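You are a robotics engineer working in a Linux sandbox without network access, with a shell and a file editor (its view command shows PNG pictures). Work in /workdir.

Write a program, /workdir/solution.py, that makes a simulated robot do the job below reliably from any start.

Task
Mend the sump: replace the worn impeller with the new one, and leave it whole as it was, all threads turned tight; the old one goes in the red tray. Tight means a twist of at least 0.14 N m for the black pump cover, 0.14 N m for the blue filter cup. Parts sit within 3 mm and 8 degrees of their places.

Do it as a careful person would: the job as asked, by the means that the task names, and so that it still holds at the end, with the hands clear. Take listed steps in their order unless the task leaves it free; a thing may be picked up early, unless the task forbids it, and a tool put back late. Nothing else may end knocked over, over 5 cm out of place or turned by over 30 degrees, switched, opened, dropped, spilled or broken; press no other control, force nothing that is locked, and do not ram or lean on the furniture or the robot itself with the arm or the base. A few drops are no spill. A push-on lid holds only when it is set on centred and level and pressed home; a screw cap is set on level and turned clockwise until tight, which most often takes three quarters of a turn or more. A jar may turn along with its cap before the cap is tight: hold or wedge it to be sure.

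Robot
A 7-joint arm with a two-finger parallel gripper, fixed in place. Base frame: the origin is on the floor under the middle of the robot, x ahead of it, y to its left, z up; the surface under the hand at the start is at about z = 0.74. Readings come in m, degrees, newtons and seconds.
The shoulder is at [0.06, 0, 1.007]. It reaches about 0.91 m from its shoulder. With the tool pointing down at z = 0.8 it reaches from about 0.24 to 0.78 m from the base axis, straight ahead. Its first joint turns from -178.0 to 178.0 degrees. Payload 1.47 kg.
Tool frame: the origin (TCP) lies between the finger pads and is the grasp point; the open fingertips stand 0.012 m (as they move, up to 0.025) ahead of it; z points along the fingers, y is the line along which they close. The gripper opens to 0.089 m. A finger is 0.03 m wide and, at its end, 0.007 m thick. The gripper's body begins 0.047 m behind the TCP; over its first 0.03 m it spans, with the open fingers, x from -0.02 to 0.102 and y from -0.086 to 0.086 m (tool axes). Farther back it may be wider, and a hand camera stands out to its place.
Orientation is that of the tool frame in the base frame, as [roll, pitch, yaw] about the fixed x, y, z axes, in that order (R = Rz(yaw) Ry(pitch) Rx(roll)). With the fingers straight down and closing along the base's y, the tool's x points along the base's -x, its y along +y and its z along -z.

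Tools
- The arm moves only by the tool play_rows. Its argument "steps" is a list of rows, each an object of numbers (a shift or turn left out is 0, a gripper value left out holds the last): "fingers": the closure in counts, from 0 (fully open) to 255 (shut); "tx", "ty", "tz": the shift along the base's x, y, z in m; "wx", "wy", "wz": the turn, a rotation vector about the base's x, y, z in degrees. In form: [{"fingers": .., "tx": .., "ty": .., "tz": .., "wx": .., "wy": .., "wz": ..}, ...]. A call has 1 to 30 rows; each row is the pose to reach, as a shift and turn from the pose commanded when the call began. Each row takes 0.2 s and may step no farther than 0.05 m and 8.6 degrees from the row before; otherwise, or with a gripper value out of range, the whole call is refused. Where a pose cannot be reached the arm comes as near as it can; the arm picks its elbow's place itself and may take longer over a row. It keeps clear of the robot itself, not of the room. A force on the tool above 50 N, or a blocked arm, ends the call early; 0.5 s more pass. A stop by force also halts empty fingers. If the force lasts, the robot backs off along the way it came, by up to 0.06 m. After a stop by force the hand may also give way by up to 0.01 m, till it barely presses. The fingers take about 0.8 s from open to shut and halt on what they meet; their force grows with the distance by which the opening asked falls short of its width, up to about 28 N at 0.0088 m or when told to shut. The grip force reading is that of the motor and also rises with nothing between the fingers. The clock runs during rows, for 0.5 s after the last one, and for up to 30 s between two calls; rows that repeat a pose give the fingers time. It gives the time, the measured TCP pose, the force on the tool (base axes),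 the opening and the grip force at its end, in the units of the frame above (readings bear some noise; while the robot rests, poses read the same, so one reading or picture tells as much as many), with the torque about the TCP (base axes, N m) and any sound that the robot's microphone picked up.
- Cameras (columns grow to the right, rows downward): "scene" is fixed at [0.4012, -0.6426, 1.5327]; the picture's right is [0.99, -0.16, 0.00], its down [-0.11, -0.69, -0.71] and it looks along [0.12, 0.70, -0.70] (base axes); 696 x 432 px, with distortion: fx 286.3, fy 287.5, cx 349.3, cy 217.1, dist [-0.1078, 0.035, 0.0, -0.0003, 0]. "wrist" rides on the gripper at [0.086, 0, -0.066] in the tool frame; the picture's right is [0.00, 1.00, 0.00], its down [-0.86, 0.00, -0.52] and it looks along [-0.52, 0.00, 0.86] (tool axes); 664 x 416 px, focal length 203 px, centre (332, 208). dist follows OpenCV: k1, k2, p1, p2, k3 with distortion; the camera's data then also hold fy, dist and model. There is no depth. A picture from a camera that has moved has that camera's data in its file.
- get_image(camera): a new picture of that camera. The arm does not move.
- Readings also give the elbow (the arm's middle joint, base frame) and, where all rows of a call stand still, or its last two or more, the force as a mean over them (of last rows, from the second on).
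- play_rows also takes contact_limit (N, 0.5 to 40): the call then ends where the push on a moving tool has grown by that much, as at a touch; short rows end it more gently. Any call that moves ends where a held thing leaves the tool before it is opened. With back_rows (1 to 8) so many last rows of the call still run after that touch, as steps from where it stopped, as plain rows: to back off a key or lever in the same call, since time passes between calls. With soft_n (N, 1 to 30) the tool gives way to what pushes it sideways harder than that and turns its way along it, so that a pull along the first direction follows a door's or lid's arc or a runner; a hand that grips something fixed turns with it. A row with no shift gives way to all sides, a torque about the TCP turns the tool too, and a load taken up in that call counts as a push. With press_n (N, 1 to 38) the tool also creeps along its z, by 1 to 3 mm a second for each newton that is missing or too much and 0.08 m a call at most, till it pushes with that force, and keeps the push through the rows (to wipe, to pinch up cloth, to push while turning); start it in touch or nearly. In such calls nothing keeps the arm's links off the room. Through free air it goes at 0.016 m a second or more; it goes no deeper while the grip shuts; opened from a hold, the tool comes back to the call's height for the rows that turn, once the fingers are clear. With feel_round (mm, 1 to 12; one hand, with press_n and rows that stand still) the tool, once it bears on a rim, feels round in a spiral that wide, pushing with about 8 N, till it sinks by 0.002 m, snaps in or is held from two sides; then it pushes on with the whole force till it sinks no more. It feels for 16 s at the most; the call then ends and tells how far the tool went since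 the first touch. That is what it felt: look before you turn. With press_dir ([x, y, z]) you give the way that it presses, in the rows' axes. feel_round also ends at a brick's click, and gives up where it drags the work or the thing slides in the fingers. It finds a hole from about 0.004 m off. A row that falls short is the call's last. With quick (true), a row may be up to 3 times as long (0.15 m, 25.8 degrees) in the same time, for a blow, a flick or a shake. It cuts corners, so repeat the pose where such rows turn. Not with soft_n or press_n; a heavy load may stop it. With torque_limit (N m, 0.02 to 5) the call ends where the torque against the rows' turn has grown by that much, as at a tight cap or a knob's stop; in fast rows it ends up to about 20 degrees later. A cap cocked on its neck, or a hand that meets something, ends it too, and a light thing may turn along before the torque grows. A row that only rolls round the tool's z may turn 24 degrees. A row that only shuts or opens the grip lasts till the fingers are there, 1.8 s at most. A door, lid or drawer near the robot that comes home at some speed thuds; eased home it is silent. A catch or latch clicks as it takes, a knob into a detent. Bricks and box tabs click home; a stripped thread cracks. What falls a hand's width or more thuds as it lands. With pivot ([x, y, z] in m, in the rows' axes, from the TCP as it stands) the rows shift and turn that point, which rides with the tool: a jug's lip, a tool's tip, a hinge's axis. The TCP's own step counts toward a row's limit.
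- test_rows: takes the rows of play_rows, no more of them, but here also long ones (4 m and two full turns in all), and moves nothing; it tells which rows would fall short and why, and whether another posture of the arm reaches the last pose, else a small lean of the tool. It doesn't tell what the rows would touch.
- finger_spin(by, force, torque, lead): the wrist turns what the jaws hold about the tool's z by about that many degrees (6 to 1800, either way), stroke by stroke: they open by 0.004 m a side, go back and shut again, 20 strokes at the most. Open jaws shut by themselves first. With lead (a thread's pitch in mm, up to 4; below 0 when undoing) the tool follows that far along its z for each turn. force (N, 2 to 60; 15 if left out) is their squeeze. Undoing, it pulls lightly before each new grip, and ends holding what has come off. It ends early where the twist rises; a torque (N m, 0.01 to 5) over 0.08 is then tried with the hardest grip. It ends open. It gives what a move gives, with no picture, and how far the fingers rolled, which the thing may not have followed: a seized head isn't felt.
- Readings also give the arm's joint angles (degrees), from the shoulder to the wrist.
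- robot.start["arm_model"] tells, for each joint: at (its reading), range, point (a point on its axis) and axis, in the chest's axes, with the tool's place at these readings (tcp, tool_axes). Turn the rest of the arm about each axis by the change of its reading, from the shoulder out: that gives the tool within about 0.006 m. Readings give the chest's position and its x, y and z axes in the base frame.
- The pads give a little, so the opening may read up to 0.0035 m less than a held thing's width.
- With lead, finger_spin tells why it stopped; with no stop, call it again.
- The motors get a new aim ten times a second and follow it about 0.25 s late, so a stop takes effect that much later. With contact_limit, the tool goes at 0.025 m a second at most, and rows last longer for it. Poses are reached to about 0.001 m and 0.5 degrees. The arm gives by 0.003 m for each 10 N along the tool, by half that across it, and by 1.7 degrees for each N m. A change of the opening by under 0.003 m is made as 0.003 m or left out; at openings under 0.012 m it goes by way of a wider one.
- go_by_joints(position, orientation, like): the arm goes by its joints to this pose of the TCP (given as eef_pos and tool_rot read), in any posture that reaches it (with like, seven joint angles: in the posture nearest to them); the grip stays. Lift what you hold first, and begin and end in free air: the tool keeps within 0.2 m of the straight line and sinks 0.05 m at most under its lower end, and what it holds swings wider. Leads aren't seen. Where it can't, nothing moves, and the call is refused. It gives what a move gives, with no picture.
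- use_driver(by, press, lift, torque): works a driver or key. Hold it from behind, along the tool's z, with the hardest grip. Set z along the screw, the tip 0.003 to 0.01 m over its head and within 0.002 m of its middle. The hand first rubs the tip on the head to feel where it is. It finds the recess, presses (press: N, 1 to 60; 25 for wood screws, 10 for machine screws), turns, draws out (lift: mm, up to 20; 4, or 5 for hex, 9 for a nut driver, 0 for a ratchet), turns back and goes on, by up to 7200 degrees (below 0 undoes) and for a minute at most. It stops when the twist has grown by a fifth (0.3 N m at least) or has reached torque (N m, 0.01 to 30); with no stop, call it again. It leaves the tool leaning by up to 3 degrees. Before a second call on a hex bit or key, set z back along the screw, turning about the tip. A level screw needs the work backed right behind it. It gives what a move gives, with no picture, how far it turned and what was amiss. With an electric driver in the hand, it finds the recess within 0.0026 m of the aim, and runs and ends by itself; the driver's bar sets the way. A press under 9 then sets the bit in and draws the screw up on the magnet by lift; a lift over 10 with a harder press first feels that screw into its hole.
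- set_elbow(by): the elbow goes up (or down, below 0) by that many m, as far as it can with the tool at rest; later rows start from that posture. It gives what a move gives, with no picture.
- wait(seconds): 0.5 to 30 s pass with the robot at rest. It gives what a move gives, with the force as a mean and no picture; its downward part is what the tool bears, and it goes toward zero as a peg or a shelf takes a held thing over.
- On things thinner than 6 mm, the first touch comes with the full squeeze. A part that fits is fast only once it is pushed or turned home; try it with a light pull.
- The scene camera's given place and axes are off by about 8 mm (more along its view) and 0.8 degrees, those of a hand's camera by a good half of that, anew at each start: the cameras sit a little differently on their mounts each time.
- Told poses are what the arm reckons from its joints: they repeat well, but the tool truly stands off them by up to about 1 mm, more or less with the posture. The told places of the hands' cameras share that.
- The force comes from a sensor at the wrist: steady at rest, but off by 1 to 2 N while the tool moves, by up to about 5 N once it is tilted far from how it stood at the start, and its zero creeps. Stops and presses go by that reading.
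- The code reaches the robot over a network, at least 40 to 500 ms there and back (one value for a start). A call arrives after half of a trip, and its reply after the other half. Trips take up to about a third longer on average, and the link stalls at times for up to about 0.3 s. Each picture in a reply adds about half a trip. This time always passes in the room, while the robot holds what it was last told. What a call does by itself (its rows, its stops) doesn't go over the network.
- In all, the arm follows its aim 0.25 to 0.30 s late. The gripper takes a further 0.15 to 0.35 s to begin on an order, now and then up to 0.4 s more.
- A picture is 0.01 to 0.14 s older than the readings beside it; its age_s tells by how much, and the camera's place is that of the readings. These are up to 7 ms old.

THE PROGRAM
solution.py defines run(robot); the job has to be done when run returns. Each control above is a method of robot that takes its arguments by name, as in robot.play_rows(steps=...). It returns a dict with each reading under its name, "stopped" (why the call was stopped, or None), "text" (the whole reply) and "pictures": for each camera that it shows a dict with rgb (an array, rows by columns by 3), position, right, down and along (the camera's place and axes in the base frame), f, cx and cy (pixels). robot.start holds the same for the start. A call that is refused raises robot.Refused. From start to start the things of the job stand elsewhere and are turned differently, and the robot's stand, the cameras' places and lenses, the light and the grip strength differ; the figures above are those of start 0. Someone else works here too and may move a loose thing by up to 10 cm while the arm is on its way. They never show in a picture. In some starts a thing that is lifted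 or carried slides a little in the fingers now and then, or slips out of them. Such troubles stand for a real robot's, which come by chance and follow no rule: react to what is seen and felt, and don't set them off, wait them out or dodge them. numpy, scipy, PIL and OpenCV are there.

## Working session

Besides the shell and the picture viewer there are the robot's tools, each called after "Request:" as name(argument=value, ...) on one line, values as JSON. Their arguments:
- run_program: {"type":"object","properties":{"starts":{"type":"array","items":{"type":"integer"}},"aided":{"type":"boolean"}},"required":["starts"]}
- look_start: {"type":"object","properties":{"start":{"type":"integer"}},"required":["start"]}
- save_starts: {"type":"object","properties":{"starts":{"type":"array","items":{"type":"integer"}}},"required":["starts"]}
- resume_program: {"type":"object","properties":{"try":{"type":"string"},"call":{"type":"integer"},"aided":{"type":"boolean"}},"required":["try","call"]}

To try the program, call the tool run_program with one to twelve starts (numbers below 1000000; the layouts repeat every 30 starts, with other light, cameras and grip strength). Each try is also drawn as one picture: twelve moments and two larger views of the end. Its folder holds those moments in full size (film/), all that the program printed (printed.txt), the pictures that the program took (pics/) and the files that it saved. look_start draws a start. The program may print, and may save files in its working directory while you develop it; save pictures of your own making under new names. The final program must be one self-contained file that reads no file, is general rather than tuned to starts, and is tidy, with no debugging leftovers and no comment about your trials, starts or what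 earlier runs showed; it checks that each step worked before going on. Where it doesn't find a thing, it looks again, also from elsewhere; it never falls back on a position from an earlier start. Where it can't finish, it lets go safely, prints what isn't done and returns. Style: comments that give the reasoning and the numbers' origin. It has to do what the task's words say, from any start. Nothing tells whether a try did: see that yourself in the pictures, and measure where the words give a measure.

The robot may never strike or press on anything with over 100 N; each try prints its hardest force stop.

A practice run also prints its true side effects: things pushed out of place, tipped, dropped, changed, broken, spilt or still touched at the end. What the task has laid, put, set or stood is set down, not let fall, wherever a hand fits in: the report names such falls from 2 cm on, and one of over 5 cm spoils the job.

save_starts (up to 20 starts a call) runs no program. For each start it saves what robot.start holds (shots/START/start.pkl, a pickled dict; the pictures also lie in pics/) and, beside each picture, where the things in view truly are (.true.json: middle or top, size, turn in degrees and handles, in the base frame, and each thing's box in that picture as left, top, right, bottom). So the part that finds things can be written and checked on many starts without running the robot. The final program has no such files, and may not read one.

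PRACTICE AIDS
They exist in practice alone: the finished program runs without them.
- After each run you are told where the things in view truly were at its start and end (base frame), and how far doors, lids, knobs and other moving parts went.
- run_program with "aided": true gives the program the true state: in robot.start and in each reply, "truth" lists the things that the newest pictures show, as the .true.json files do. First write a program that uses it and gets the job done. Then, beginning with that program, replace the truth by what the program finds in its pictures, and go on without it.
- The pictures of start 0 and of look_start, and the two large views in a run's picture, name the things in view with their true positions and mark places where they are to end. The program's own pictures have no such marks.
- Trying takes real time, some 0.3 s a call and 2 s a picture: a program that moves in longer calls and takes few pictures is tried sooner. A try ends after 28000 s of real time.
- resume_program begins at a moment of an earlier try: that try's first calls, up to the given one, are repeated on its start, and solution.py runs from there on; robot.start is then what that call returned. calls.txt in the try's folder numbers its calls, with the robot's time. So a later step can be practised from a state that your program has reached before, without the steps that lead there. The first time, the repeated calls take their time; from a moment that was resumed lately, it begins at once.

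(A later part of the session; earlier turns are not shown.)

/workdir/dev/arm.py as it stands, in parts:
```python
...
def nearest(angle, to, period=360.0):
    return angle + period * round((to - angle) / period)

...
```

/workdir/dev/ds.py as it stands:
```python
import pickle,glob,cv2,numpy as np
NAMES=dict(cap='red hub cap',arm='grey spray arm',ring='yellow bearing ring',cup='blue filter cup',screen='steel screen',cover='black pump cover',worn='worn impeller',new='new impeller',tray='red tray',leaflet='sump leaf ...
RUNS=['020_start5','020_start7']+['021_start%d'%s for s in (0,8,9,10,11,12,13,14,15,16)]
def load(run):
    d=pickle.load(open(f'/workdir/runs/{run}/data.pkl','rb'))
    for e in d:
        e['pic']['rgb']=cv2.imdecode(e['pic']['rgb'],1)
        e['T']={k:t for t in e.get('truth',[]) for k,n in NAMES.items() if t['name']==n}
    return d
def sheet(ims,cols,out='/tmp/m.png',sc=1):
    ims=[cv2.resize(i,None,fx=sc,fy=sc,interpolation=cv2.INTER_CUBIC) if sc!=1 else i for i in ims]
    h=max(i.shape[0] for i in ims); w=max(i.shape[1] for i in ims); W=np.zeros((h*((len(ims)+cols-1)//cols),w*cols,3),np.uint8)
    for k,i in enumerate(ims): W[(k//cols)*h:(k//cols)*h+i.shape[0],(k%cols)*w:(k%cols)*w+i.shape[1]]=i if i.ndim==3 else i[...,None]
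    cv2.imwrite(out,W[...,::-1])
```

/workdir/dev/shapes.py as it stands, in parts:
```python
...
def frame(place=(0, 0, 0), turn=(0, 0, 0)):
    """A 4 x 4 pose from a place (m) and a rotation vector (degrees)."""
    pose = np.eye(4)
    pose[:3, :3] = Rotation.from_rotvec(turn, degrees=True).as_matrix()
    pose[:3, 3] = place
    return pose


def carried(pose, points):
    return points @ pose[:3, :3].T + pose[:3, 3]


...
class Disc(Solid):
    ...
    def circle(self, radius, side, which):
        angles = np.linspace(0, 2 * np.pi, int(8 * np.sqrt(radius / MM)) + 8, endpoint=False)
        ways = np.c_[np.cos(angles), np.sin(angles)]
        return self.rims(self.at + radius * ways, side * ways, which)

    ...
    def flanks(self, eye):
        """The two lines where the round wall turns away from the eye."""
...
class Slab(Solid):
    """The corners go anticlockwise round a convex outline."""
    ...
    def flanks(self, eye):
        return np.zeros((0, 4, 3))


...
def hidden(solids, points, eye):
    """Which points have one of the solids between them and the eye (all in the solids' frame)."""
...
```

View /tmp/m.png

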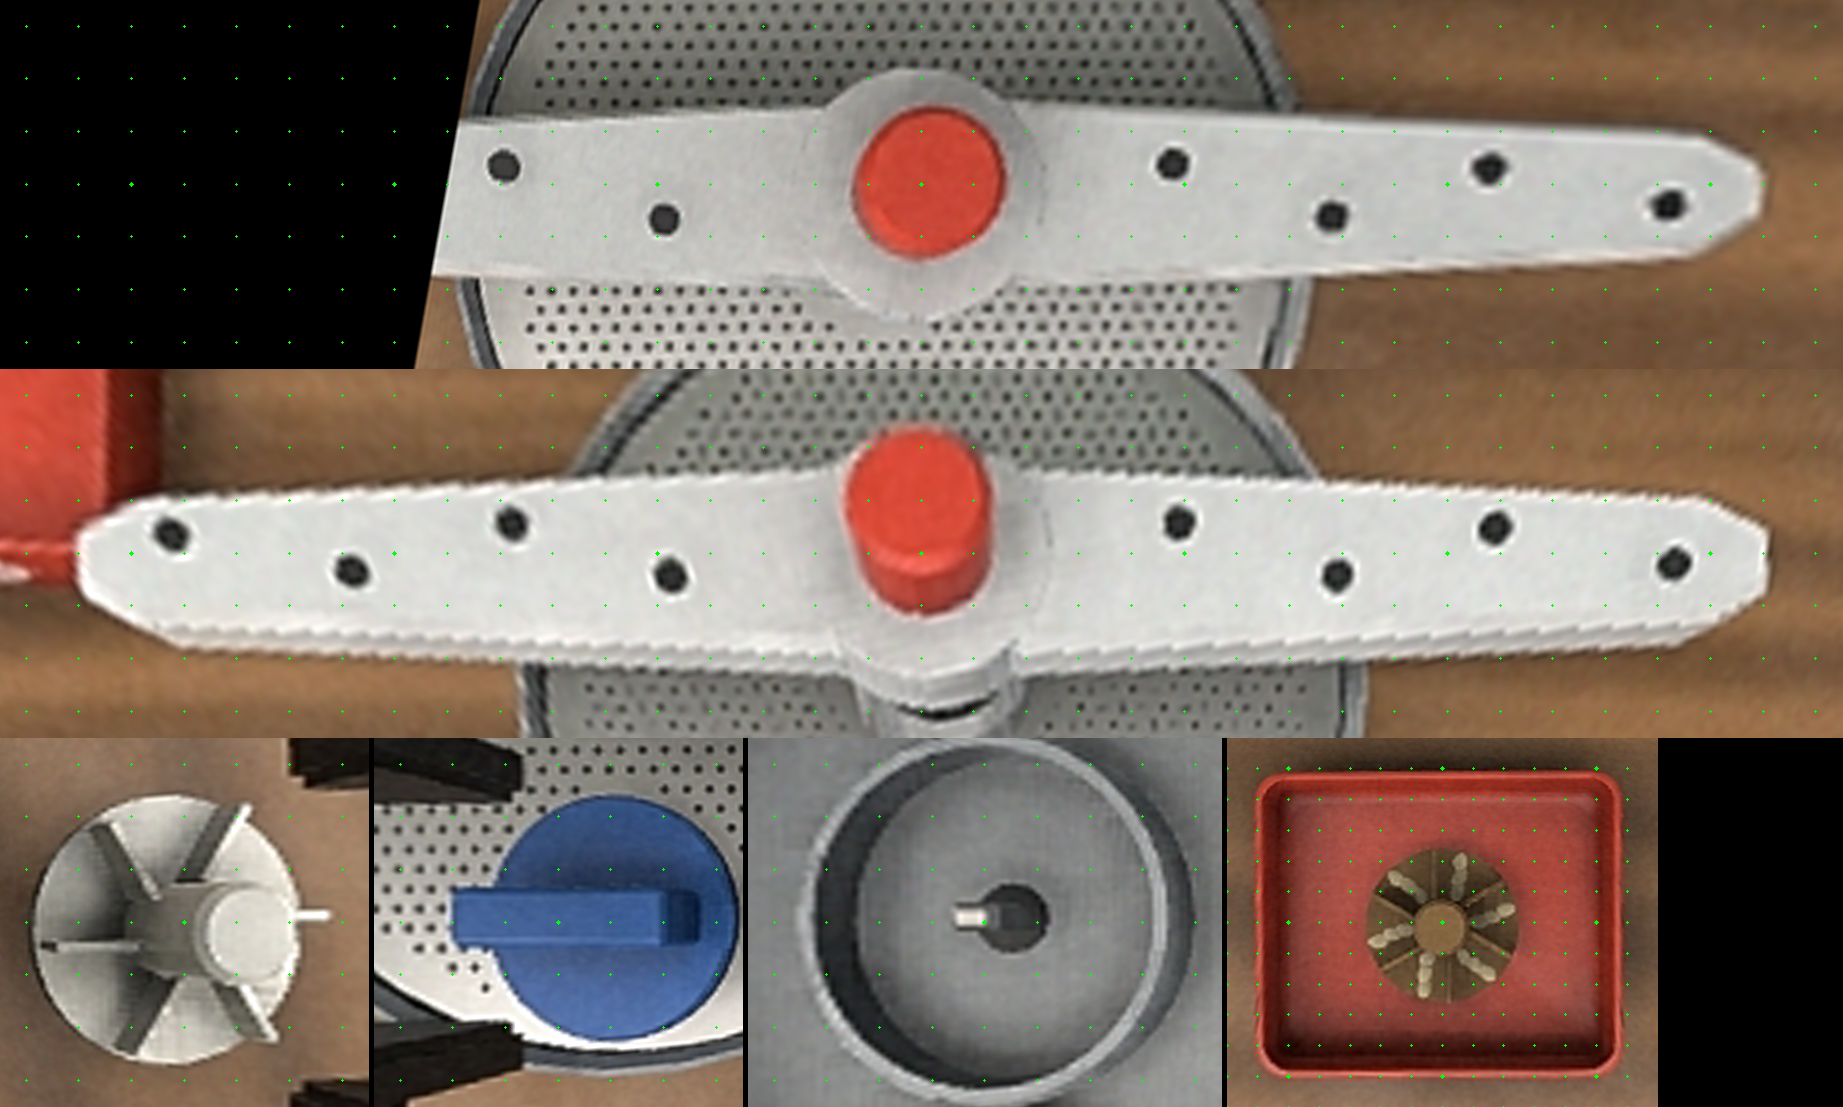

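```bash
cd /workdir; cat > dev/parts.py <<'E'
class Thing:
    def __init__(self, name, solids, colour, period=0, seat=None, hold=0, width=0):
        self.name, self.solids, self.colour, self.period = name, solids, colour, period
        self.hold, self.width = hold * MM, width * MM
        self.seat = None if seat is None else frame(np.array(seat) * MM)
        self.height = max(solid.high for solid in solids)
        self.edges = np.concatenate([solid.edges for solid in solids])

    def distance(self, points):
        return np.min([solid.distance(points) for solid in self.solids], axis=0)


def impeller(name, colour):
    vanes = [box(8, 26.5, 2.2, 3.8, 2, 10.5, rims="t", turn=turn) for turn in range(0, 360, 60)]
    return Thing(name, [Disc(27, 0, 2), Disc(9, 2, 25, "t"), *vanes], colour, 60, (0, 0, 38), 39, 18)


BLADE = [(20, -17.5), (148, -11), (162, -4), (162, 4), (148, 11), (20, 17.5)]
NOZZLES = [(side * x, side * y) for side in (1, -1) for x, y in ((48, 5), (78, -5), (108, 5), (143, -3))]
CAP = Thing("red hub cap", [Disc(13, 0, 16.5)], "red", 0, (0, 0, 133), 27, 26)
ARM = Thing("grey spray arm", [Disc(23.5, 0, 16, "tbi", bore=9), Slab(BLADE, 3, 14), Slab(BLADE, 3, 14, turn=180),
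                               *[Disc(3, 14, 14, "t", at=at) for at in NOZZLES]], "pale", 180, (0, 0, 116), 26, 47)
RING = Thing("yellow bearing ring", [Disc(18, 0, 12, "tbi", bore=9)], "yellow", 0, (0, 0, 104), 26.5, 36)
CUP = Thing("blue filter cup", [Disc(20, 0, 39, "b"), Disc(27, 39, 42), box(-21, 21, -6, 6, 42, 58, rims="t")],
            "blue", 180, (0, -66, 36), 70, 12)
SCREEN = Thing("steel screen", [Disc(95, 3, 4, "t", bore=21), Disc(21, 0, 18, "ti", bore=15.5), Disc(22, 4, 4, "t", at=(0, -66))],
               "pale", 360, (0, 0, 72), 30, 42)
COVER = Thing("black pump cover", [Disc(41, 0, 22), Disc(15, 22, 68, "t"), Disc(8.5, 68, 96, "tb"), Disc(5, 96, 108, "t")],
              "black", 0, (0, 0, 36), 67, 30)
WORN, NEW = impeller("worn impeller", "brown"), impeller("new impeller", "pale")
BOWL = Thing("sump", [Disc(100, 30, 80, "t", bore=97), Disc(100, 30, 36, ""), Disc(34.5, 36, 48, "ti", bore=32)], "pale", 360)
TRAY = Thing("red tray", [box(-60, 60, -50, 50, 0, 25)], "red", 180)


def fingers(gap):
    """The two fingers in the tool's frame."""
    half, tip = gap / MM / 2, np.interp(gap, [0.04, 0.06, 0.089], [24.5, 21, 12])
    return [box(-15, 15, *sorted((side * half, side * (half + thick))), -60, end, rims="")
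            for side in (1, -1) for thick, end in ((8, tip), (15, tip - 15), (32, tip - 45))]
E
cat > dev/sight.py <<'E'
def sample(image, pixels):
    """The image's values between its pixels, for any array of [column, row]."""
    flat = pixels.reshape(-1, pixels.shape[-2], 2).astype(np.float32)
    return cv2.remap(image, flat, None, cv2.INTER_LINEAR).reshape(pixels.shape[:-1] + image.shape[2:])


class View:
    """A picture of the wrist camera, with the poses that the camera and the tool had."""

    def __init__(self, picture, tool, gap, wood):
        self.f, self.middle = picture["f"], np.array([picture["cx"], picture["cy"]]) - 0.5
        self.told = frame(picture["position"])
        self.told[:3, :3] = Rotation.from_matrix(np.array([picture[k] for k in ("right", "down", "along")]).T).as_matrix()
        self.camera, self.tool, self.fingers = self.told, tool, fingers(gap)
        self.rgb = (picture["rgb"] * (WOOD / wood)).astype(np.float32)
        self.size = np.array(self.rgb.shape[1::-1])
        self.channels = cv2.GaussianBlur(self.rgb @ CHANNELS, (0, 0), 0.6)

    def project(self, points, camera=None):
        local = carried(np.linalg.inv(self.camera if camera is None else camera), points)
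        return self.middle + self.f * local[..., :2] / np.maximum(local[..., 2:], 0.01)

    def visible(self, thing, pose, others):
        """The edges of a thing that show in this picture."""
        eye = carried(np.linalg.inv(pose), self.camera[:3, 3])
        edges = thing.edges[(np.einsum("nij,nj->ni", thing.edges[:, 2:], eye - thing.edges[:, 0]) > 0).any(axis=1)]
        edges = np.concatenate([edges, *[solid.flanks(eye) for solid in thing.solids]])
        pixels = self.project(carried(pose, edges[:, 0]))
        edges = edges[((pixels > 6) & (pixels < self.size - 6)).all(axis=1)]
        for solids, place in [(thing.solids, pose), (self.fingers, self.tool), *[(t.solids, p) for t, p in others if t is not thing]]:
            back = np.linalg.inv(place)
            edges = edges[~hidden(solids, carried(back @ pose, edges[:, 0]), carried(back, self.camera[:3, 3]))]
        return edges

    def match(self, edges, pose, reach):
        """Looks square to each edge, up to `reach` pixels, for the step in the picture that is strongest and
        nearest. Gives the edges' normals, the pixels found and how clear each step is (0 to 1)."""
        pixels = self.project(carried(pose, edges[:, 0]))
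        along = self.project(carried(pose, edges[:, 0] + 0.1 * MM * edges[:, 1])) - pixels
        along /= np.linalg.norm(along, axis=1, keepdims=True) + 1e-9
        normals = along[:, ::-1] * [1, -1]
        offsets = np.arange(-reach - 1, reach + 1.01, 0.5)
        lines = pixels[:, None] + offsets[:, None] * normals[:, None]
        strip = np.array([sample(self.channels, lines + k * along[:, None]) for k in (-1, 0, 1)])
        across = np.linalg.norm((strip[:, :, 2:] - strip[:, :, :-2]).mean(axis=0), axis=-1)
        sideways = np.linalg.norm(strip[2] - strip[0], axis=-1)[:, 1:-1] / 2
        left, peak, right = across[:, :-2], across[:, 1:-1], across[:, 2:]
        faint = 0.03 * (strip[1, :, 2:-2, 0] + 25)
        clear = np.clip((peak ** 2 - 2 * sideways[:, 1:-1] ** 2) / (peak ** 2 + faint ** 2), 0, 1) * ((peak >= left) & (peak > right))
        best = np.argmax(clear * np.sqrt(peak) * np.exp(-(offsets[2:-2] / reach) ** 2), axis=1)
        pick = np.arange(len(edges)), best
        bend = np.minimum(left[pick] - 2 * peak[pick] + right[pick], -1e-6)
        found = offsets[2:-2][best] + np.clip(0.25 * (left[pick] - right[pick]) / bend, -0.25, 0.25)
        return normals, pixels + found[:, None] * normals, clear[pick]


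def adjust(views, arrange, spread, others=(), reaches=(3, 2, 1.5, 1.5)):
    """Moves things until their edges lie on those in the pictures. arrange(x) gives the shift of the camera on its
    mount (or None) and the things with their poses, for numbers x that are 0 give or take `spread`. Returns x and the
    share of the edges that the pictures bear out."""
    x, spread = np.zeros(len(spread)), np.array(spread, float)
    for reach in reaches:
        mount, things = arrange(x * spread)
        pairs = []
        for view in views:
            if mount is not None:
                view.camera = view.told @ mount
            for index, (thing, pose) in enumerate(things):
                edges = view.visible(thing, pose, [*things, *others])
                if len(edges):
                    pairs.append((view, index, edges[:, 0], *view.match(edges, pose, reach)))
        if not pairs:
            return x * spread, 0.0
        clear = np.concatenate([pair[-1] for pair in pairs])

        def misses(x):
            mount, things = arrange(x * spread)
            return np.concatenate([np.sum(normals * (view.project(carried(things[index][1], points), None if mount is None else view.told @ mount) - found), axis=1)
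                                   for view, index, points, normals, found, _ in pairs])

        for _ in range(4):
            miss = misses(x)
            slopes = np.array([(misses(x + 1e-3 * unit) - miss) / 1e-3 for unit in np.eye(len(x))])
            weights = clear / (1 + (miss / (0.3 * reach)) ** 2)
            x = x - np.linalg.solve((slopes * weights) @ slopes.T + np.eye(len(x)), (slopes * weights) @ miss + x)
    return x * spread, float(np.sum(clear * np.exp(-misses(x) ** 2)) / (len(clear) + 10))


WOOD = np.array([120.0, 90.0, 66.0])
CHANNELS = np.array([[1 / 3, 1, 0.5], [1 / 3, -1, 0.5], [1 / 3, 0, -1]], np.float32)


def wood_colour(rgb):
    pixels = rgb[: len(rgb) // 2].reshape(-1, 3).astype(float)
    r, g, b = pixels.T
    return np.median(pixels[(r > 1.05 * g) & (g > 1.05 * b) & (g > 30)], axis=0)
E
cat > dev/t1.py <<'E'
import sys,time; sys.path.insert(0,'/workdir/dev')
from ds import *
for f in ('shapes','parts','sight'): exec(open(f'/workdir/dev/{f}.py').read())
np.set_printoptions(precision=2,suppress=True,linewidth=170)
PART=dict(cap=CAP,arm=ARM,ring=RING,cup=CUP,screen=SCREEN,cover=COVER,worn=WORN,new=NEW,tray=TRAY)
def tool_of(e):
    T=frame(e['now']['eef_pos']); T[:3,:3]=Rotation.from_euler('xyz',e['now']['tool_rot'],degrees=True).as_matrix(); return T
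def views_of(d):
    w=wood_colour(d[0]['pic']['rgb'])
    for e in d: e['v']=View(e['pic'],tool_of(e),e['now']['finger_gap'],w)
def true_sump(d): 
    c=[e['T']['cap']['centre'] for e in d if 'cap' in e['T']][0]; return frame([c[0],c[1],0.74],(0,0,-90))
def true_pose(e,k):
    t=e['T'][k]; return frame([*t['centre'][:2],t['foot_top_z'][0]],(0,0,t['yaw']))
def calib(d,S=None,reaches=(6,4,3,2,1.5,1.5),sel=None):
    S=true_sump(d) if S is None else S
    def arrange(x):
        s=S@frame([x[6],x[7],0],(0,0,x[8]))
        return frame(x[:3],x[3:6]),[(BOWL,s),(CAP,s@CAP.seat),(SCREEN,s@SCREEN.seat),(CUP,s@CUP.seat@frame(turn=(0,0,x[9]))),(ARM,s@ARM.seat@frame(turn=(0,0,x[10])))]
    V=[e['v'] for e in d if e['tag']=='calib']
    x,q=adjust(V if sel is None else [V[i] for i in sel],arrange,[.005]*3+[1]*3+[.01,.01,5,5,5],reaches=reaches)
    m,things=arrange(x)
    for e in d: e['v'].camera=e['v'].told@m
    return x,q,things
def draw(v,things,sc=3,others=(),half=70,centre=None,reach=None):
    im=cv2.resize(np.clip(v.rgb*1.15,0,255).astype(np.uint8),None,fx=sc,fy=sc,interpolation=cv2.INTER_CUBIC); allp=[]
    for t,p in things:
        ed=v.visible(t,p,[*things,*others]); px=v.project(carried(p,ed[:,0])); allp.append(px)
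        for q in px: cv2.circle(im,tuple(np.round((q+.5)*sc-.5).astype(int).tolist()),1,(0,255,0),-1)
    c=v.project(carried(things[0][1],np.array([[0,0,things[0][0].height*.5]])))[0] if centre is None else np.array(centre)
    x,y=np.clip(np.round(c-half).astype(int),0,v.size-2*half)*sc
    return im[y:y+2*half*sc,x:x+2*half*sc]
E
python3 - <<'E'
exec(open('/workdir/dev/t1.py').read())
for r in RUNS:
    d=load(r); views_of(d); t=time.time(); x,q,th=calib(d); print(r[4:],x[:3]*1000,x[3:6],x[6:8]*1000,x[8:],round(q,2),round(time.time()-t,1))
d=load('021_start10'); views_of(d); calib(d); ims=[]
for k in ('cap','arm','ring','cup','screen','cover','new'):
    for tag in ('low','grip'):
        e=[e for e in d if e['part']==k and e['tag']==tag][-1]; ims.append(draw(e['v'],[(PART[k],true_pose(e,k))],half=65))
sheet(ims,5)
E
```

```text
start5 [0.68 3.95 8.44] [ 0.08 -0.05 -0.58] [0.14 1.25] [-0.02  0.81  0.34] 0.47 1.1
start7 [-4.25  2.93 -8.32] [ 0.54 -0.26  0.31] [ 0.49 -0.32] [-0.18  1.1  -0.03] 0.59 1.0
start0 [-2.35  1.3   1.23] [ 0.07 -0.35  0.19] [ 0.01 -0.74] [-0.23  1.1  -0.18] 0.61 1.0
start8 [  2.75   2.46 -14.28] [-0.19  0.03  0.18] [ 0.8 -0.4] [-0.41  0.39 -0.14] 0.58 1.0
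start9 [ 4.12 -1.15 -1.05] [-0.12 -0.31 -0.4 ] [1.97 0.81] [-0.08  0.67 -0.2 ] 0.54 1.1
start10 [ 3.02 -1.53 -1.01] [-0.44 -0.49  0.12] [-0.22 -0.5 ] [-0.11  0.79 -0.28] 0.6 1.1
start11 [1.01 1.69 1.85] [-0.25  0.17  0.39] [-0.18  0.05] [-0.34  1.08 -0.09] 0.57 1.2
start12 [-0.38  1.28  1.18] [-0.19 -0.56  0.32] [-0.54  0.02] [-0.28  0.41 -0.11] 0.6 1.2
start13 [2.22 2.2  0.53] [-0.09  0.2   0.32] [-0.23  1.08] [-0.16 -0.05 -0.19] 0.55 1.1
start14 [-3.82  2.92 -3.21] [ 0.3  -0.3  -0.12] [ 0.52 -0.95] [-0.24  1.15 -0.09] 0.61 0.9
start15 [ 1.97 -0.46 -4.91] [0.38 0.11 0.31] [ 0.11 -0.14] [-0.15 -0.32 -0.11] 0.51 1.3
start16 [-0.37 -1.1   0.76] [0.45 0.31 0.2 ] [0.14 0.25] [-0.12 -0.16 -0.3 ] 0.6 0.8
```

View /tmp/m.png

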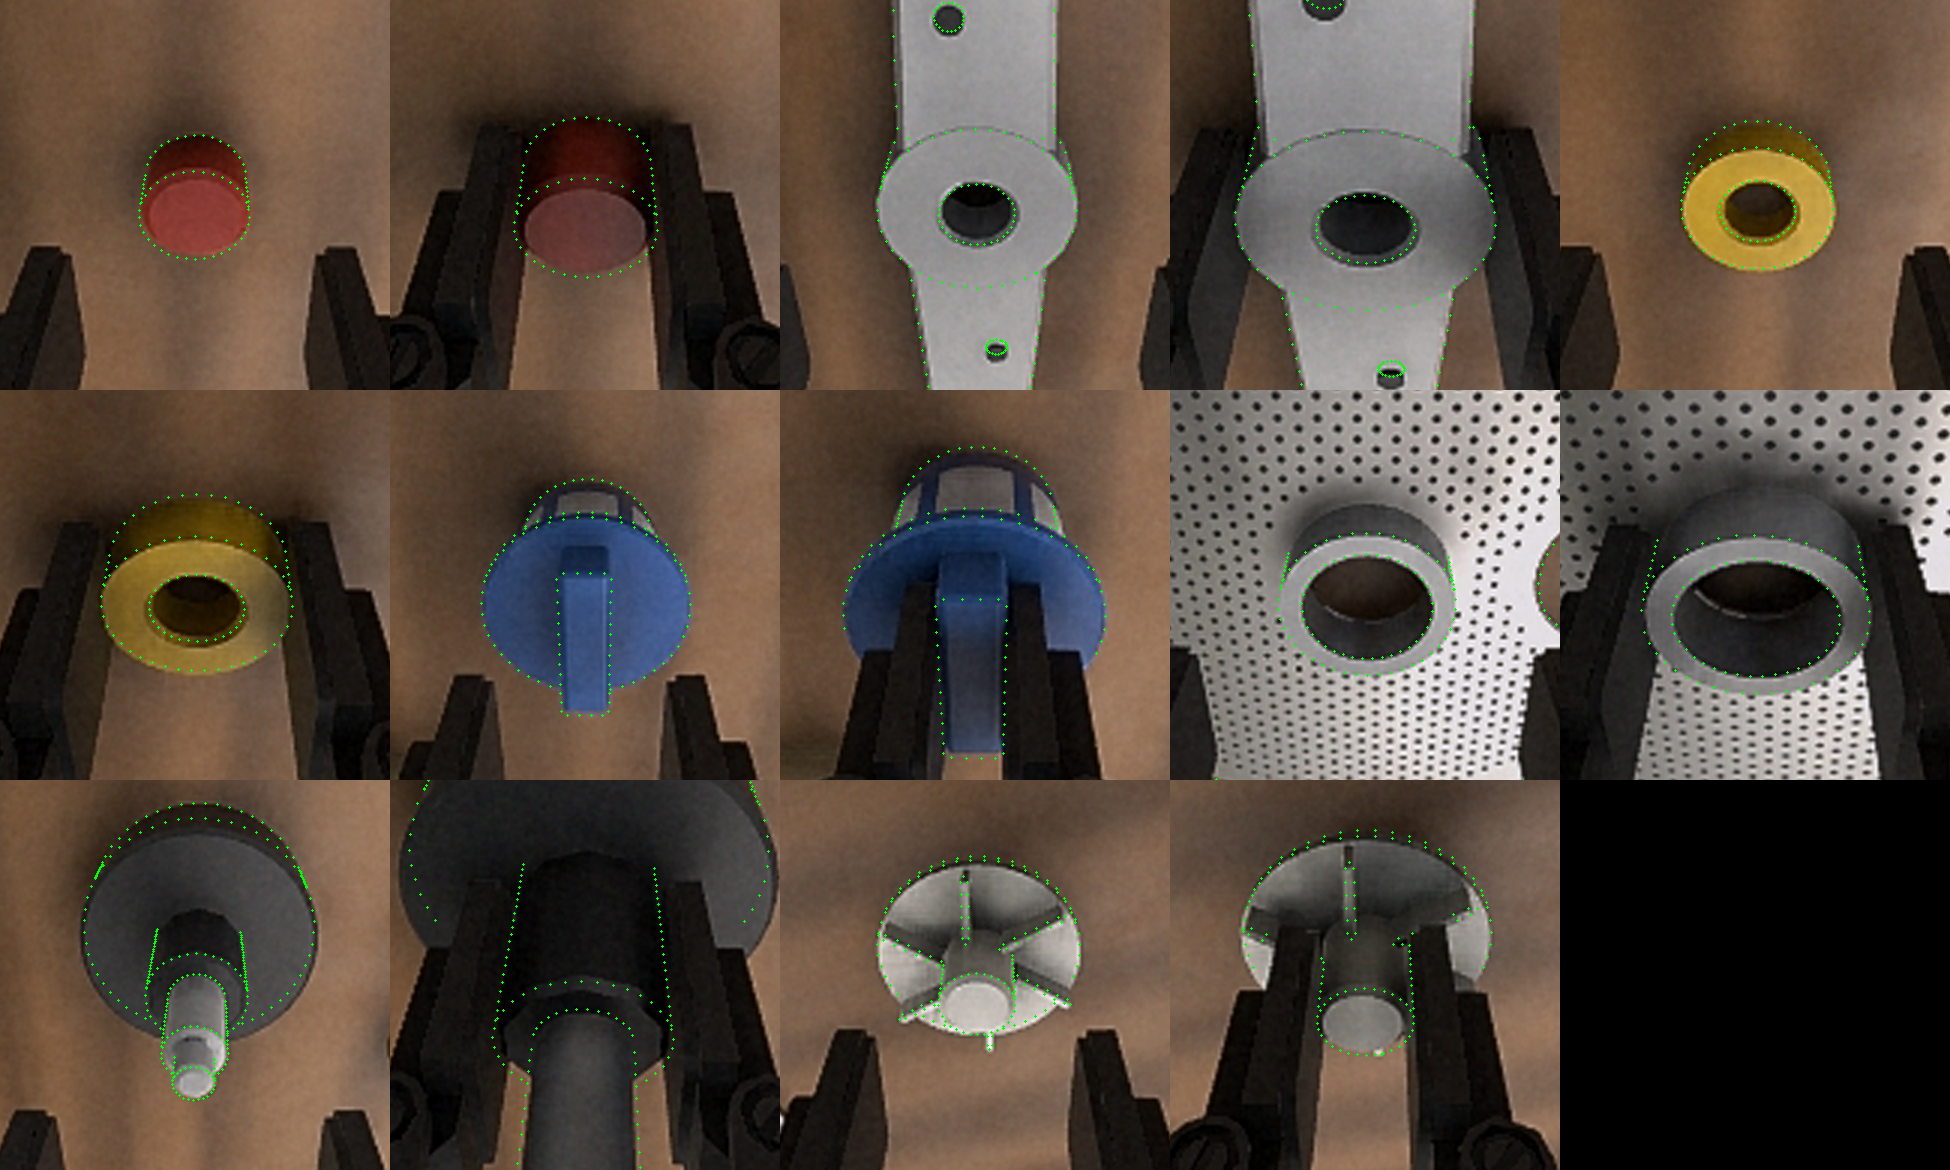

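```bash
cd /workdir; python3 - <<'E'
s=open('dev/parts.py').read()
s=s.replace('[Disc(13, 0, 16.5)]','[Disc(13, 0, 15.5, "b"), Disc(11.5, 15.5, 17, "t")]').replace('Disc(3, 14, 14,','Disc(3, 15.5, 15.5,').replace('Disc(41, 0, 22), Disc(15, 22, 68, "t"), Disc(8.5, 68, 96, "tb")','Disc(41, 0, 28), Disc(15, 28, 68, "tb"), Disc(8.5, 68, 96, "tb")').replace('Disc(27, 0, 2), Disc(9, 2, 25, "t")','Disc(27, 2, 3, "t"), Disc(9, 0, 24, ""), Disc(8, 24, 25, "t")')
s=s.replace('Disc(21, 0, 18, "ti", bore=15.5)','Disc(21, 4, 18, "tbi", bore=15.5)')
open('dev/parts.py','w').write(s)
E
cat > dev/tune.py <<'E'
exec(open('/workdir/dev/t1.py').read())
import collections
rows=collections.defaultdict(list); errs=collections.defaultdict(list)
def group(t,ed):
    out=[]
    for e in ed:
        key=None
        for i,s in enumerate(t.solids):
            if not e[2].any():
                if isinstance(s,Disc) and abs(np.linalg.norm(e[0,:2]-s.at)-s.radius)<1e-7 and s.low<e[0,2]<s.high: key=(i,'flank',round(s.radius*1e3,1),0); n=np.r_[(e[0,:2]-s.at)/s.radius,0]
            elif len(s.edges) and (np.abs(s.edges-e).reshape(len(s.edges),-1).max(1)<1e-9).any():
                n=e[2]
                if isinstance(s,Disc):
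                    r=np.linalg.norm(e[0,:2]-s.at); n=np.r_[(e[0,:2]-s.at)/r,0]; key=(0,'rim',round(r*1e3,1),round(e[0,2]*1e3,1))
                else: key=(0,'slab',0,round(e[0,2]*1e3,1))
            if key: break
        out.append((key,n))
    return out
def collect(name,t,v,pose,true,others):
    ed=v.visible(t,pose,others)
    if not len(ed): return
    n,f,c=v.match(ed,pose,2.0); g=group(t,ed); P=ed[:,0]; N=np.array([x[1] for x in g]); p0=v.project(carried(true,P))
    r=np.sum(n*(f-p0),1); jr=np.sum(n*(v.project(carried(true,P+N*MM))-p0),1); jz=np.sum(n*(v.project(carried(true,P+[0,0,MM]))-p0),1); r2=np.sum(n*(f-v.project(carried(pose,P))),1)
    for k,*x in zip([x[0] for x in g],r,jr,jz,c,r2): rows[name,k].append(x)
for r in RUNS[:-1]:
    d=load(r); views_of(d); x,q,th=calib(d); errs['sump'].append(np.r_[x[6:8]*1e3,x[8],q]); S=true_sump(d)
    for e in d:
        k=e['part']
        if e['tag']=='calib':
            for (t,p),tp in zip(th,[S,S@CAP.seat,S@SCREEN.seat,S@CUP.seat,S@ARM.seat]):
                if t is BOWL: collect('bowl',t,e['v'],p,tp,th)
                elif t in(ARM,SCREEN): collect('c_'+t.name,t,e['v'],p,tp,th)
        if e['tag']=='shaft': collect('bowl2',BOWL,e['v'],S,S,[])
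        if e['tag']=='tray': k='tray'
        if e['tag'] in('hover','low','grip','tray') and k in e['T'] and e['T'][k]['tilt']==0:
            t=PART[k]; P=true_pose(e,k)
            if k in('cover','screen','cup','worn') and P[2,3]>0.75 and k!='screen': others=[(BOWL,S)]+([(SCREEN,S@SCREEN.seat),(Thing('',[Disc(95,3,4)],''),S@SCREEN.seat)] if k=='cup' else [])
            else: others=[]
            x,q=adjust([e['v']],lambda x:(None,[(t,P@frame([x[0],x[1],0],(0,0,x[2])))]),[.003,.003,2],others)
            collect(k,t,e['v'],P@frame([x[0],x[1],0],(0,0,x[2])),P,others); errs[k,e['tag']].append(np.r_[e['v'].tool[:3,:3].T@P[:3,:3]@[x[0]*1e3,x[1]*1e3,0],x[2],q][[0,1,3,4]])
for (name,k),v in sorted(rows.items(),key=str):
    r,jr,jz,c,r2=np.array(v).T; J=np.c_[jr,jz]; x=np.zeros(2)
    for i in range(10): w=c/(1+((r-J@x)/0.8)**2); x=np.linalg.solve((J.T*w)@J+np.eye(2)*3,(J.T*w)@r)
    print(name,k[1:],len(r),'hit %.2f'%np.mean(c*np.exp(-r2**2)),'clear %.2f'%c.mean(),'-> r %.1f z %.1f'%(k[2]+x[0],k[3]+x[1]))
if len(sys.argv)>1:
  for k,v in errs.items(): print(k,np.mean(v,0),np.std(v,0))
E
python3 dev/tune.py
```

```text
arm ('flank', 23.5, 0) 994 hit 0.65 clear 0.84 -> r 23.7 z -0.3
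arm ('rim', np.float64(23.5), np.float64(0.0)) 365 hit 0.49 clear 0.69 -> r 23.8 z 0.2
arm ('rim', np.float64(23.5), np.float64(16.0)) 3264 hit 0.45 clear 0.58 -> r 23.6 z 15.8
arm ('rim', np.float64(3.0), np.float64(15.5)) 10220 hit 0.60 clear 0.81 -> r 3.0 z 15.8
arm ('rim', np.float64(9.0), np.float64(16.0)) 2272 hit 0.40 clear 0.85 -> r 9.5 z 16.2
arm ('slab', 0, np.float64(14.0)) 6757 hit 0.65 clear 0.89 -> r 0.0 z 14.5
arm ('slab', 0, np.float64(3.0)) 27 hit 0.25 clear 0.88 -> r 0.5 z 3.0
bowl ('flank', 100.0, 0) 572 hit 0.79 clear 0.90 -> r 100.0 z -0.1
bowl ('rim', np.float64(100.0), np.float64(80.0)) 3990 hit 0.76 clear 0.90 -> r 100.0 z 79.9
bowl2 ('rim', np.float64(100.0), np.float64(80.0)) 829 hit 0.55 clear 0.88 -> r 99.9 z 79.8
bowl2 ('rim', np.float64(32.0), np.float64(48.0)) 583 hit 0.50 clear 0.92 -> r 32.7 z 47.6
bowl2 ('rim', np.float64(34.5), np.float64(48.0)) 594 hit 0.37 clear 0.95 -> r 34.9 z 46.6
bowl2 ('flank', 34.5, 0) 110 hit 0.38 clear 0.94 -> r 35.0 z 0.0
c_grey spray arm ('flank', 23.5, 0) 516 hit 0.53 clear 0.71 -> r 23.7 z -0.1
c_grey spray arm ('rim', np.float64(23.5), np.float64(0.0)) 480 hit 0.53 clear 0.68 -> r 23.6 z -0.0
c_grey spray arm ('rim', np.float64(23.5), np.float64(16.0)) 2369 hit 0.37 clear 0.55 -> r 23.8 z 14.9
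c_grey spray arm ('rim', np.float64(3.0), np.float64(15.5)) 8280 hit 0.68 clear 0.88 -> r 2.9 z 15.9
c_grey spray arm ('slab', 0, np.float64(14.0)) 5568 hit 0.52 clear 0.86 -> r 0.5 z 12.9
c_grey spray arm ('slab', 0, np.float64(3.0)) 1529 hit 0.49 clear 0.91 -> r 0.6 z 2.3
c_steel screen ('rim', np.float64(15.5), np.float64(18.0)) 116 hit 0.59 clear 0.77 -> r 15.7 z 17.8
c_steel screen ('rim', np.float64(21.0), np.float64(18.0)) 252 hit 0.48 clear 0.64 -> r 20.9 z 17.7
c_steel screen ('rim', np.float64(21.0), np.float64(4.0)) 289 hit 0.42 clear 0.55 -> r 21.0 z 3.6
c_steel screen ('rim', np.float64(95.0), np.float64(4.0)) 3834 hit 0.75 clear 0.94 -> r 95.0 z 3.3
c_steel screen ('flank', 21.0, 0) 74 hit 0.57 clear 0.69 -> r 20.9 z -0.0
cap ('flank', 13.0, 0) 875 hit 0.80 clear 0.92 -> r 12.8 z -0.3
cap ('rim', np.float64(11.5), np.float64(17.0)) 2310 hit 0.55 clear 0.85 -> r 11.2 z 17.0
cap ('rim', np.float64(13.0), np.float64(0.0)) 1074 hit 0.84 clear 0.92 -> r 12.7 z -0.5
cover ('flank', 41.0, 0) 1716 hit 0.68 clear 0.83 -> r 40.7 z -0.3
cover ('rim', np.float64(15.0), np.float64(28.0)) 1122 hit 0.14 clear 0.58 -> r 13.5 z 28.3
cover ('rim', np.float64(15.0), np.float64(68.0)) 1962 hit 0.27 clear 0.57 -> r 14.6 z 66.9
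cover ('rim', np.float64(41.0), np.float64(0.0)) 1342 hit 0.82 clear 0.92 -> r 40.8 z -0.6
cover ('rim', np.float64(41.0), np.float64(28.0)) 3129 hit 0.42 clear 0.80 -> r 41.0 z 31.1
cover ('rim', np.float64(5.0), np.float64(108.0)) 1600 hit 0.16 clear 0.55 -> r 4.1 z 107.8
cover ('rim', np.float64(8.5), np.float64(68.0)) 962 hit 0.81 clear 0.92 -> r 8.1 z 67.9
cover ('rim', np.float64(8.5), np.float64(96.0)) 1624 hit 0.34 clear 0.56 -> r 8.1 z 95.5
cover ('flank', 15.0, 0) 2482 hit 0.60 clear 0.74 -> r 14.8 z -0.6
cover ('flank', 8.5, 0) 1716 hit 0.63 clear 0.89 -> r 8.1 z -0.7
cover ('flank', 5.0, 0) 657 hit 0.44 clear 0.59 -> r 5.0 z -0.2
cup ('flank', 20.0, 0) 100 hit 0.18 clear 0.67 -> r 20.9 z -0.0
cup ('rim', np.float64(20.0), np.float64(0.0)) 486 hit 0.57 clear 0.84 -> r 20.1 z 0.7
cup ('rim', np.float64(27.0), np.float64(39.0)) 1229 hit 0.81 clear 0.95 -> r 26.9 z 39.0
cup ('rim', np.float64(27.0), np.float64(42.0)) 2537 hit 0.82 clear 0.96 -> r 27.1 z 41.1
cup ('slab', 0, np.float64(58.0)) 2183 hit 0.42 clear 0.77 -> r -0.5 z 57.1
new ('rim', np.float64(27.0), np.float64(3.0)) 1795 hit 0.87 clear 0.94 -> r 27.2 z 2.4
new ('rim', np.float64(8.0), np.float64(25.0)) 1320 hit 0.50 clear 0.79 -> r 7.9 z 24.7
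new ('slab', 0, np.float64(10.5)) 2652 hit 0.52 clear 0.75 -> r -0.0 z 9.7
new ('flank', 9.0, 0) 807 hit 0.61 clear 0.79 -> r 9.0 z -0.2
ring ('flank', 18.0, 0) 705 hit 0.67 clear 0.83 -> r 17.8 z -0.3
ring ('rim', np.float64(18.0), np.float64(0.0)) 1262 hit 0.75 clear 0.90 -> r 17.6 z -1.1
ring ('rim', np.float64(18.0), np.float64(12.0)) 2894 hit 0.76 clear 0.83 -> r 18.1 z 11.6
ring ('rim', np.float64(9.0), np.float64(12.0)) 2267 hit 0.43 clear 0.81 -> r 9.4 z 11.7
screen ('rim', np.float64(15.5), np.float64(18.0)) 2691 hit 0.73 clear 0.80 -> r 15.5 z 17.9
screen ('rim', np.float64(21.0), np.float64(18.0)) 3024 hit 0.56 clear 0.66 -> r 21.0 z 17.8
screen ('rim', np.float64(21.0), np.float64(4.0)) 1279 hit 0.63 clear 0.80 -> r 20.9 z 2.7
screen ('rim', np.float64(22.0), np.float64(4.0)) 3048 hit 0.70 clear 0.96 -> r 22.5 z 2.6
screen ('rim', np.float64(95.0), np.float64(4.0)) 5217 hit 0.69 clear 0.94 -> r 95.2 z 3.1
screen ('flank', 21.0, 0) 828 hit 0.59 clear 0.73 -> r 20.8 z -0.3
tray ('slab', 0, np.float64(25.0)) 1919 hit 0.75 clear 0.88 -> r -0.2 z 24.9
worn ('rim', np.float64(27.0), np.float64(3.0)) 1264 hit 0.73 clear 0.81 -> r 27.0 z 2.7
worn ('rim', np.float64(8.0), np.float64(25.0)) 900 hit 0.51 clear 0.76 -> r 7.8 z 24.8
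worn ('slab', 0, np.float64(10.5)) 1849 hit 0.56 clear 0.77 -> r 0.0 z 10.0
worn ('flank', 9.0, 0) 525 hit 0.44 clear 0.64 -> r 8.9 z -0.1
```

```bash
cd /workdir; python3 - <<'E'
s=open('dev/parts.py').read()
for a,b in [('Disc(11.5, 15.5, 17','Disc(11.3, 15.5, 17'),('Disc(3, 15.5, 15.5,','Disc(3, 16, 16,'),('"tbi", bore=9), Slab(BLADE, 3, 14), Slab(BLADE, 3, 14, turn=180)','"tbi", bore=9.5), Slab(BLADE, 2, 14), Slab(BLADE, 2, 14, turn=180)'),
 ('Disc(41, 0, 28), Disc(15, 28, 68, "tb"), Disc(8.5, 68, 96, "tb"), Disc(5, 96, 108, "t")','Disc(41, 0, 31.5), Disc(14.8, 31.5, 67.5, "t"), Disc(8, 68, 96), Disc(5, 96, 107, "t")'),
 ('Disc(20, 0, 39, "b"), Disc(27, 39, 42), box(-21, 21, -6, 6, 42, 58, rims="t")','Disc(20.5, 0, 39, "b"), Disc(27, 39, 41.5), box(-21, 21, -5.5, 5.5, 41.5, 57.5, rims="t")'),
 ('Disc(27, 2, 3, "t")','Disc(27, 0, 2.5, "t")'),('2, 10.5, rims','2.5, 10, rims'),('Disc(18, 0, 12, "tbi", bore=9)','Disc(18, 0, 12, "tbi", bore=9.4)'),
 ('Disc(95, 3, 4, "t", bore=21), Disc(21, 4, 18, "tbi", bore=15.5), Disc(22, 4, 4, "t", at=(0, -66))','Disc(95, 0, 3, "t", bore=15.5), Disc(21, 3, 18, "tbi", bore=15.5), Disc(22.5, 3, 3, "t", at=(0, -66))'),
 ('Disc(34.5, 36, 48, "ti", bore=32)','Disc(35, 36, 47, "ti", bore=32.5)')]:
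    assert a in s,a; s=s.replace(a,b)
open('dev/parts.py','w').write(s)
E
python3 dev/tune.py 1 | grep -E "^cover|^\(|^sump" | sed 's/np.float64//g'
python3 - <<'E'
exec(open('/workdir/dev/t1.py').read())
import collections
rng=np.random.default_rng(0); st=collections.defaultdict(list)
def feats(rgb):
    L=np.log(rgb+8)-np.log(WOOD+8); return np.stack([L[...,0]-L[...,1],L[...,2]-L[...,1],L.mean(-1)],-1)
for r in RUNS[:-1]:
    d=load(r); views_of(d); calib(d); S=true_sump(d)
    for e in d:
        k=e['part']; v=e['v']; f=feats(cv2.GaussianBlur(v.rgb,(0,0),0.8))
        if e['tag']=='tray' and k is None: k='tray'
        if e['tag'] in('hover','low','tray','survey'):
          for k in ([k] if k else ['new','cap','cup','tray']):
            if k not in e['T']: continue
            t=PART[k]; P=rng.uniform([-.16,-.1,0],[.16,.1,.11],(200000,3)); P=P[t.distance(P)<-0.001][:300]
            if len(P): st[k,e['tag']=='survey'].append(np.median(sample(f,v.project(carried(true_pose(e,k),P))),0))
        if e['tag']=='hover' and k in e['T'] and e['T'][k]['foot_top_z'][0]<.745:
            P=np.c_[rng.uniform(-.08,.08,(300,2)),np.zeros(300)]; st['bench',0]+=list(sample(f,v.project(carried(true_pose(e,k),P[PART[k].distance(P)>.02]))))
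        if e['tag']=='shaft':
            P=np.c_[rng.uniform(-.06,.06,(100,2)),np.full(100,.036)]; st['bowl',0]+=list(sample(f,v.project(carried(S,P))))
for k,v in sorted(st.items()): print(k,*np.percentile(v,[2,50,98],axis=0).T)
E
```

```text
cover ('flank', 41.0, 0) 1980 hit 0.64 clear 0.82 -> r 40.7 z -0.4
cover ('rim', (14.8), (67.5)) 1993 hit 0.41 clear 0.61 -> r 14.7 z 66.4
cover ('rim', (41.0), (0.0)) 1337 hit 0.83 clear 0.92 -> r 40.8 z -0.4
cover ('rim', (41.0), (31.5)) 3134 hit 0.74 clear 0.83 -> r 41.0 z 31.6
cover ('rim', (5.0), (107.0)) 1602 hit 0.44 clear 0.57 -> r 4.9 z 106.6
cover ('rim', (8.0), (68.0)) 935 hit 0.86 clear 0.93 -> r 8.1 z 67.9
cover ('rim', (8.0), (96.0)) 1519 hit 0.47 clear 0.66 -> r 8.0 z 95.4
cover ('flank', 14.8, 0) 2231 hit 0.64 clear 0.75 -> r 14.7 z -0.5
cover ('flank', 8.0, 0) 1716 hit 0.84 clear 0.91 -> r 8.0 z -0.7
cover ('flank', 5.0, 0) 528 hit 0.40 clear 0.55 -> r 5.0 z -0.2
sump [ 0.2   0.01 -0.1   0.66] [0.69 0.74 0.1  0.04]
('cap', 'hover') [-0.26 -0.08  0.    0.6 ] [0.8  0.64 0.   0.07]
('cap', 'low') [-0.07 -0.17  0.    0.66] [0.74 0.49 0.   0.04]
('cap', 'grip') [ 0.06 -0.22  0.    0.59] [0.73 0.52 0.   0.07]
('arm', 'hover') [ 0.31  0.11 -0.18  0.63] [0.98 0.69 0.18 0.06]
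('arm', 'low') [ 0.27 -0.05 -0.14  0.59] [0.93 0.62 0.18 0.03]
('arm', 'grip') [ 0.4  -0.12 -0.07  0.53] [1.01 0.61 0.15 0.06]
('ring', 'hover') [ 0.34 -0.24  0.    0.62] [0.73 0.8  0.   0.06]
('ring', 'low') [ 0.47 -0.27 -0.    0.66] [0.87 0.57 0.   0.09]
('ring', 'grip') [ 0.36 -0.41  0.    0.58] [0.79 0.75 0.   0.1 ]
('cup', 'hover') [ 0.36 -0.08 -0.15  0.7 ] [0.89 0.8  0.36 0.03]
('cup', 'low') [ 0.27 -0.13 -0.45  0.64] [0.82 0.68 0.61 0.04]
('cup', 'grip') [-0.01 -0.26 -0.34  0.59] [0.46 0.57 0.42 0.07]
('screen', 'hover') [ 0.03 -0.37 -0.06  0.76] [0.61 0.88 0.26 0.07]
('screen', 'low') [ 0.14 -0.34 -0.01  0.72] [0.58 0.69 0.31 0.07]
('screen', 'grip') [ 0.24 -0.36  0.08  0.68] [0.56 0.71 0.34 0.07]
('cover', 'hover') [ 0.25 -0.23  0.    0.67] [0.71 0.6  0.01 0.06]
('cover', 'low') [ 0.25 -0.23 -0.    0.67] [0.69 0.55 0.01 0.05]
('cover', 'grip') [ 0.1  -0.24 -0.04  0.5 ] [0.75 0.47 0.13 0.05]
('worn', 'hover') [ 0.19 -0.11 -0.23  0.54] [0.76 0.75 0.16 0.06]
('worn', 'low') [ 0.   -0.18 -0.04  0.59] [0.77 0.56 0.15 0.06]
('tray', 'tray') [-0.01  0.04 -0.12  0.67] [0.77 0.69 0.09 0.05]
('new', 'hover') [ 0.37  0.39 -0.04  0.6 ] [0.97 0.89 0.36 0.04]
('new', 'low') [-0.04  0.18 -0.04  0.62] [1.01 0.96 0.34 0.05]
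('new', 'grip') [0.3  0.21 0.05 0.51] [0.73 0.94 0.4  0.05]
('worn', 'grip') [0.15 0.04 0.03 0.54] [0.93 0.21 0.11 0.06]Traceback (most recent call last):
  File "<stdin>", line 17, in <module>
  File "<string>", line 3, in sample
ValueError: cannot reshape array of size 0 into shape (0,2)
```

```bash
cd /workdir; python3 - <<'E'
exec(open('/workdir/dev/t1.py').read())
import collections
rng=np.random.default_rng(0); st=collections.defaultdict(list); res={0:[],1:[]}
def feats(rgb):
    L=np.log(rgb+8)-np.log(WOOD+8); return np.stack([L[...,0]-L[...,1],L[...,2]-L[...,1],L.mean(-1)],-1)
for r in RUNS[:-1]:
    d=load(r); views_of(d); S=true_sump(d)
    M=[np.linalg.inv(e['v'].tool)@e['v'].told for e in d]; m=frame(np.mean([x[:3,3] for x in M],0)); m[:3,:3]=Rotation.from_matrix([x[:3,:3] for x in M]).mean().as_matrix()
    told=[e['v'].told for e in d]
    for mode in (1,0):
        for e,t in zip(d,told): e['v'].told=e['v'].tool@m if mode else t
        x,q,th=calib(d)
        for e in d:
            if e['tag']=='calib' or (e['part']=='cap' and e['call']<26):
                y,_=adjust([e['v']],lambda y:(None,[(t,frame(y)@p) for t,p in th]),[.003]*3); res[mode].append(y*1e3)
    for e in d:
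        k=e['part']; v=e['v']; f=feats(cv2.GaussianBlur(v.rgb,(0,0),0.8))
        if e['tag']=='tray' and k is None: k='tray'
        if e['tag'] in('hover','low','tray','survey'):
          for k in ([k] if k else ['new','cap','cup','tray']):
            if k not in e['T']: continue
            t=PART[k]; P=rng.uniform([-.16,-.1,0],[.16,.1,.11],(200000,3)); P=P[t.distance(P)<-0.001][:300]
            if len(P): st[k,e['tag']=='survey'].append(np.median(sample(f,v.project(carried(true_pose(e,k),P))),0))
        if e['tag']=='hover' and k in e['T'] and e['T'][k]['foot_top_z'][0]<.745:
            P=np.c_[rng.uniform(-.08,.08,(300,2)),np.zeros(300)]; P=P[PART[k].distance(P)>.02]
            if len(P): st['bench',0]+=list(sample(f,v.project(carried(true_pose(e,k),P))))
        if e['tag']=='shaft':
            P=np.c_[rng.uniform(-.06,.06,(100,2)),np.full(100,.036)]; st['bowl',0]+=list(sample(f,v.project(carried(S,P))))
for m in res: print(m,np.std(res[m],0))
for k,v in sorted(st.items()): print(k,*np.percentile(v,[2,50,98],axis=0).T)
E
```

```text
0 [0.16 0.13 0.26]
1 [0.19 0.22 0.3 ]
('arm', False) [-0.27 -0.25 -0.24] [0.23 0.27 0.28] [0.39 0.54 0.67]
('bench', 0) [-0.06  0.    0.05] [-0.09  0.01  0.11] [-0.41 -0.06  0.19]
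('bowl', 0) [-0.3  -0.26 -0.23] [0.22 0.28 0.32] [-0.98 -0.04  0.23]
('cap', False) [0.51 0.59 0.66] [0.04 0.12 0.16] [-0.39 -0.23  0.07]
('cap', True) [0.   0.68 0.77] [0.   0.08 0.15] [-0.26 -0.12  0.  ]
('cover', False) [-0.29 -0.25 -0.23] [0.26 0.28 0.3 ] [-0.72 -0.57 -0.47]
('cup', False) [-0.75 -0.62 -0.57] [0.69 0.71 0.74] [-0.34 -0.14  0.01]
('cup', True) [-0.85 -0.8  -0.45] [0.47 0.78 0.8 ] [-0.28 -0.2  -0.02]
('new', False) [-0.26 -0.24 -0.22] [0.21 0.23 0.26] [0.17 0.58 0.84]
('new', True) [-0.25 -0.22  0.  ] [0.   0.2  0.26] [0.   0.39 0.82]
('ring', False) [-0.08 -0.06 -0.04] [-0.93 -0.66 -0.4 ] [-0.25  0.11  0.39]
('screen', False) [-0.26 -0.24 -0.21] [0.18 0.24 0.27] [0.02 0.22 0.55]
('tray', False) [0.44 0.49 0.58] [0.04 0.1  0.13] [-0.55 -0.4  -0.29]
('worn', False) [-0.07 -0.02 -0.01] [-0.11 -0.06 -0.03] [-1.37 -0.49 -0.08]
```

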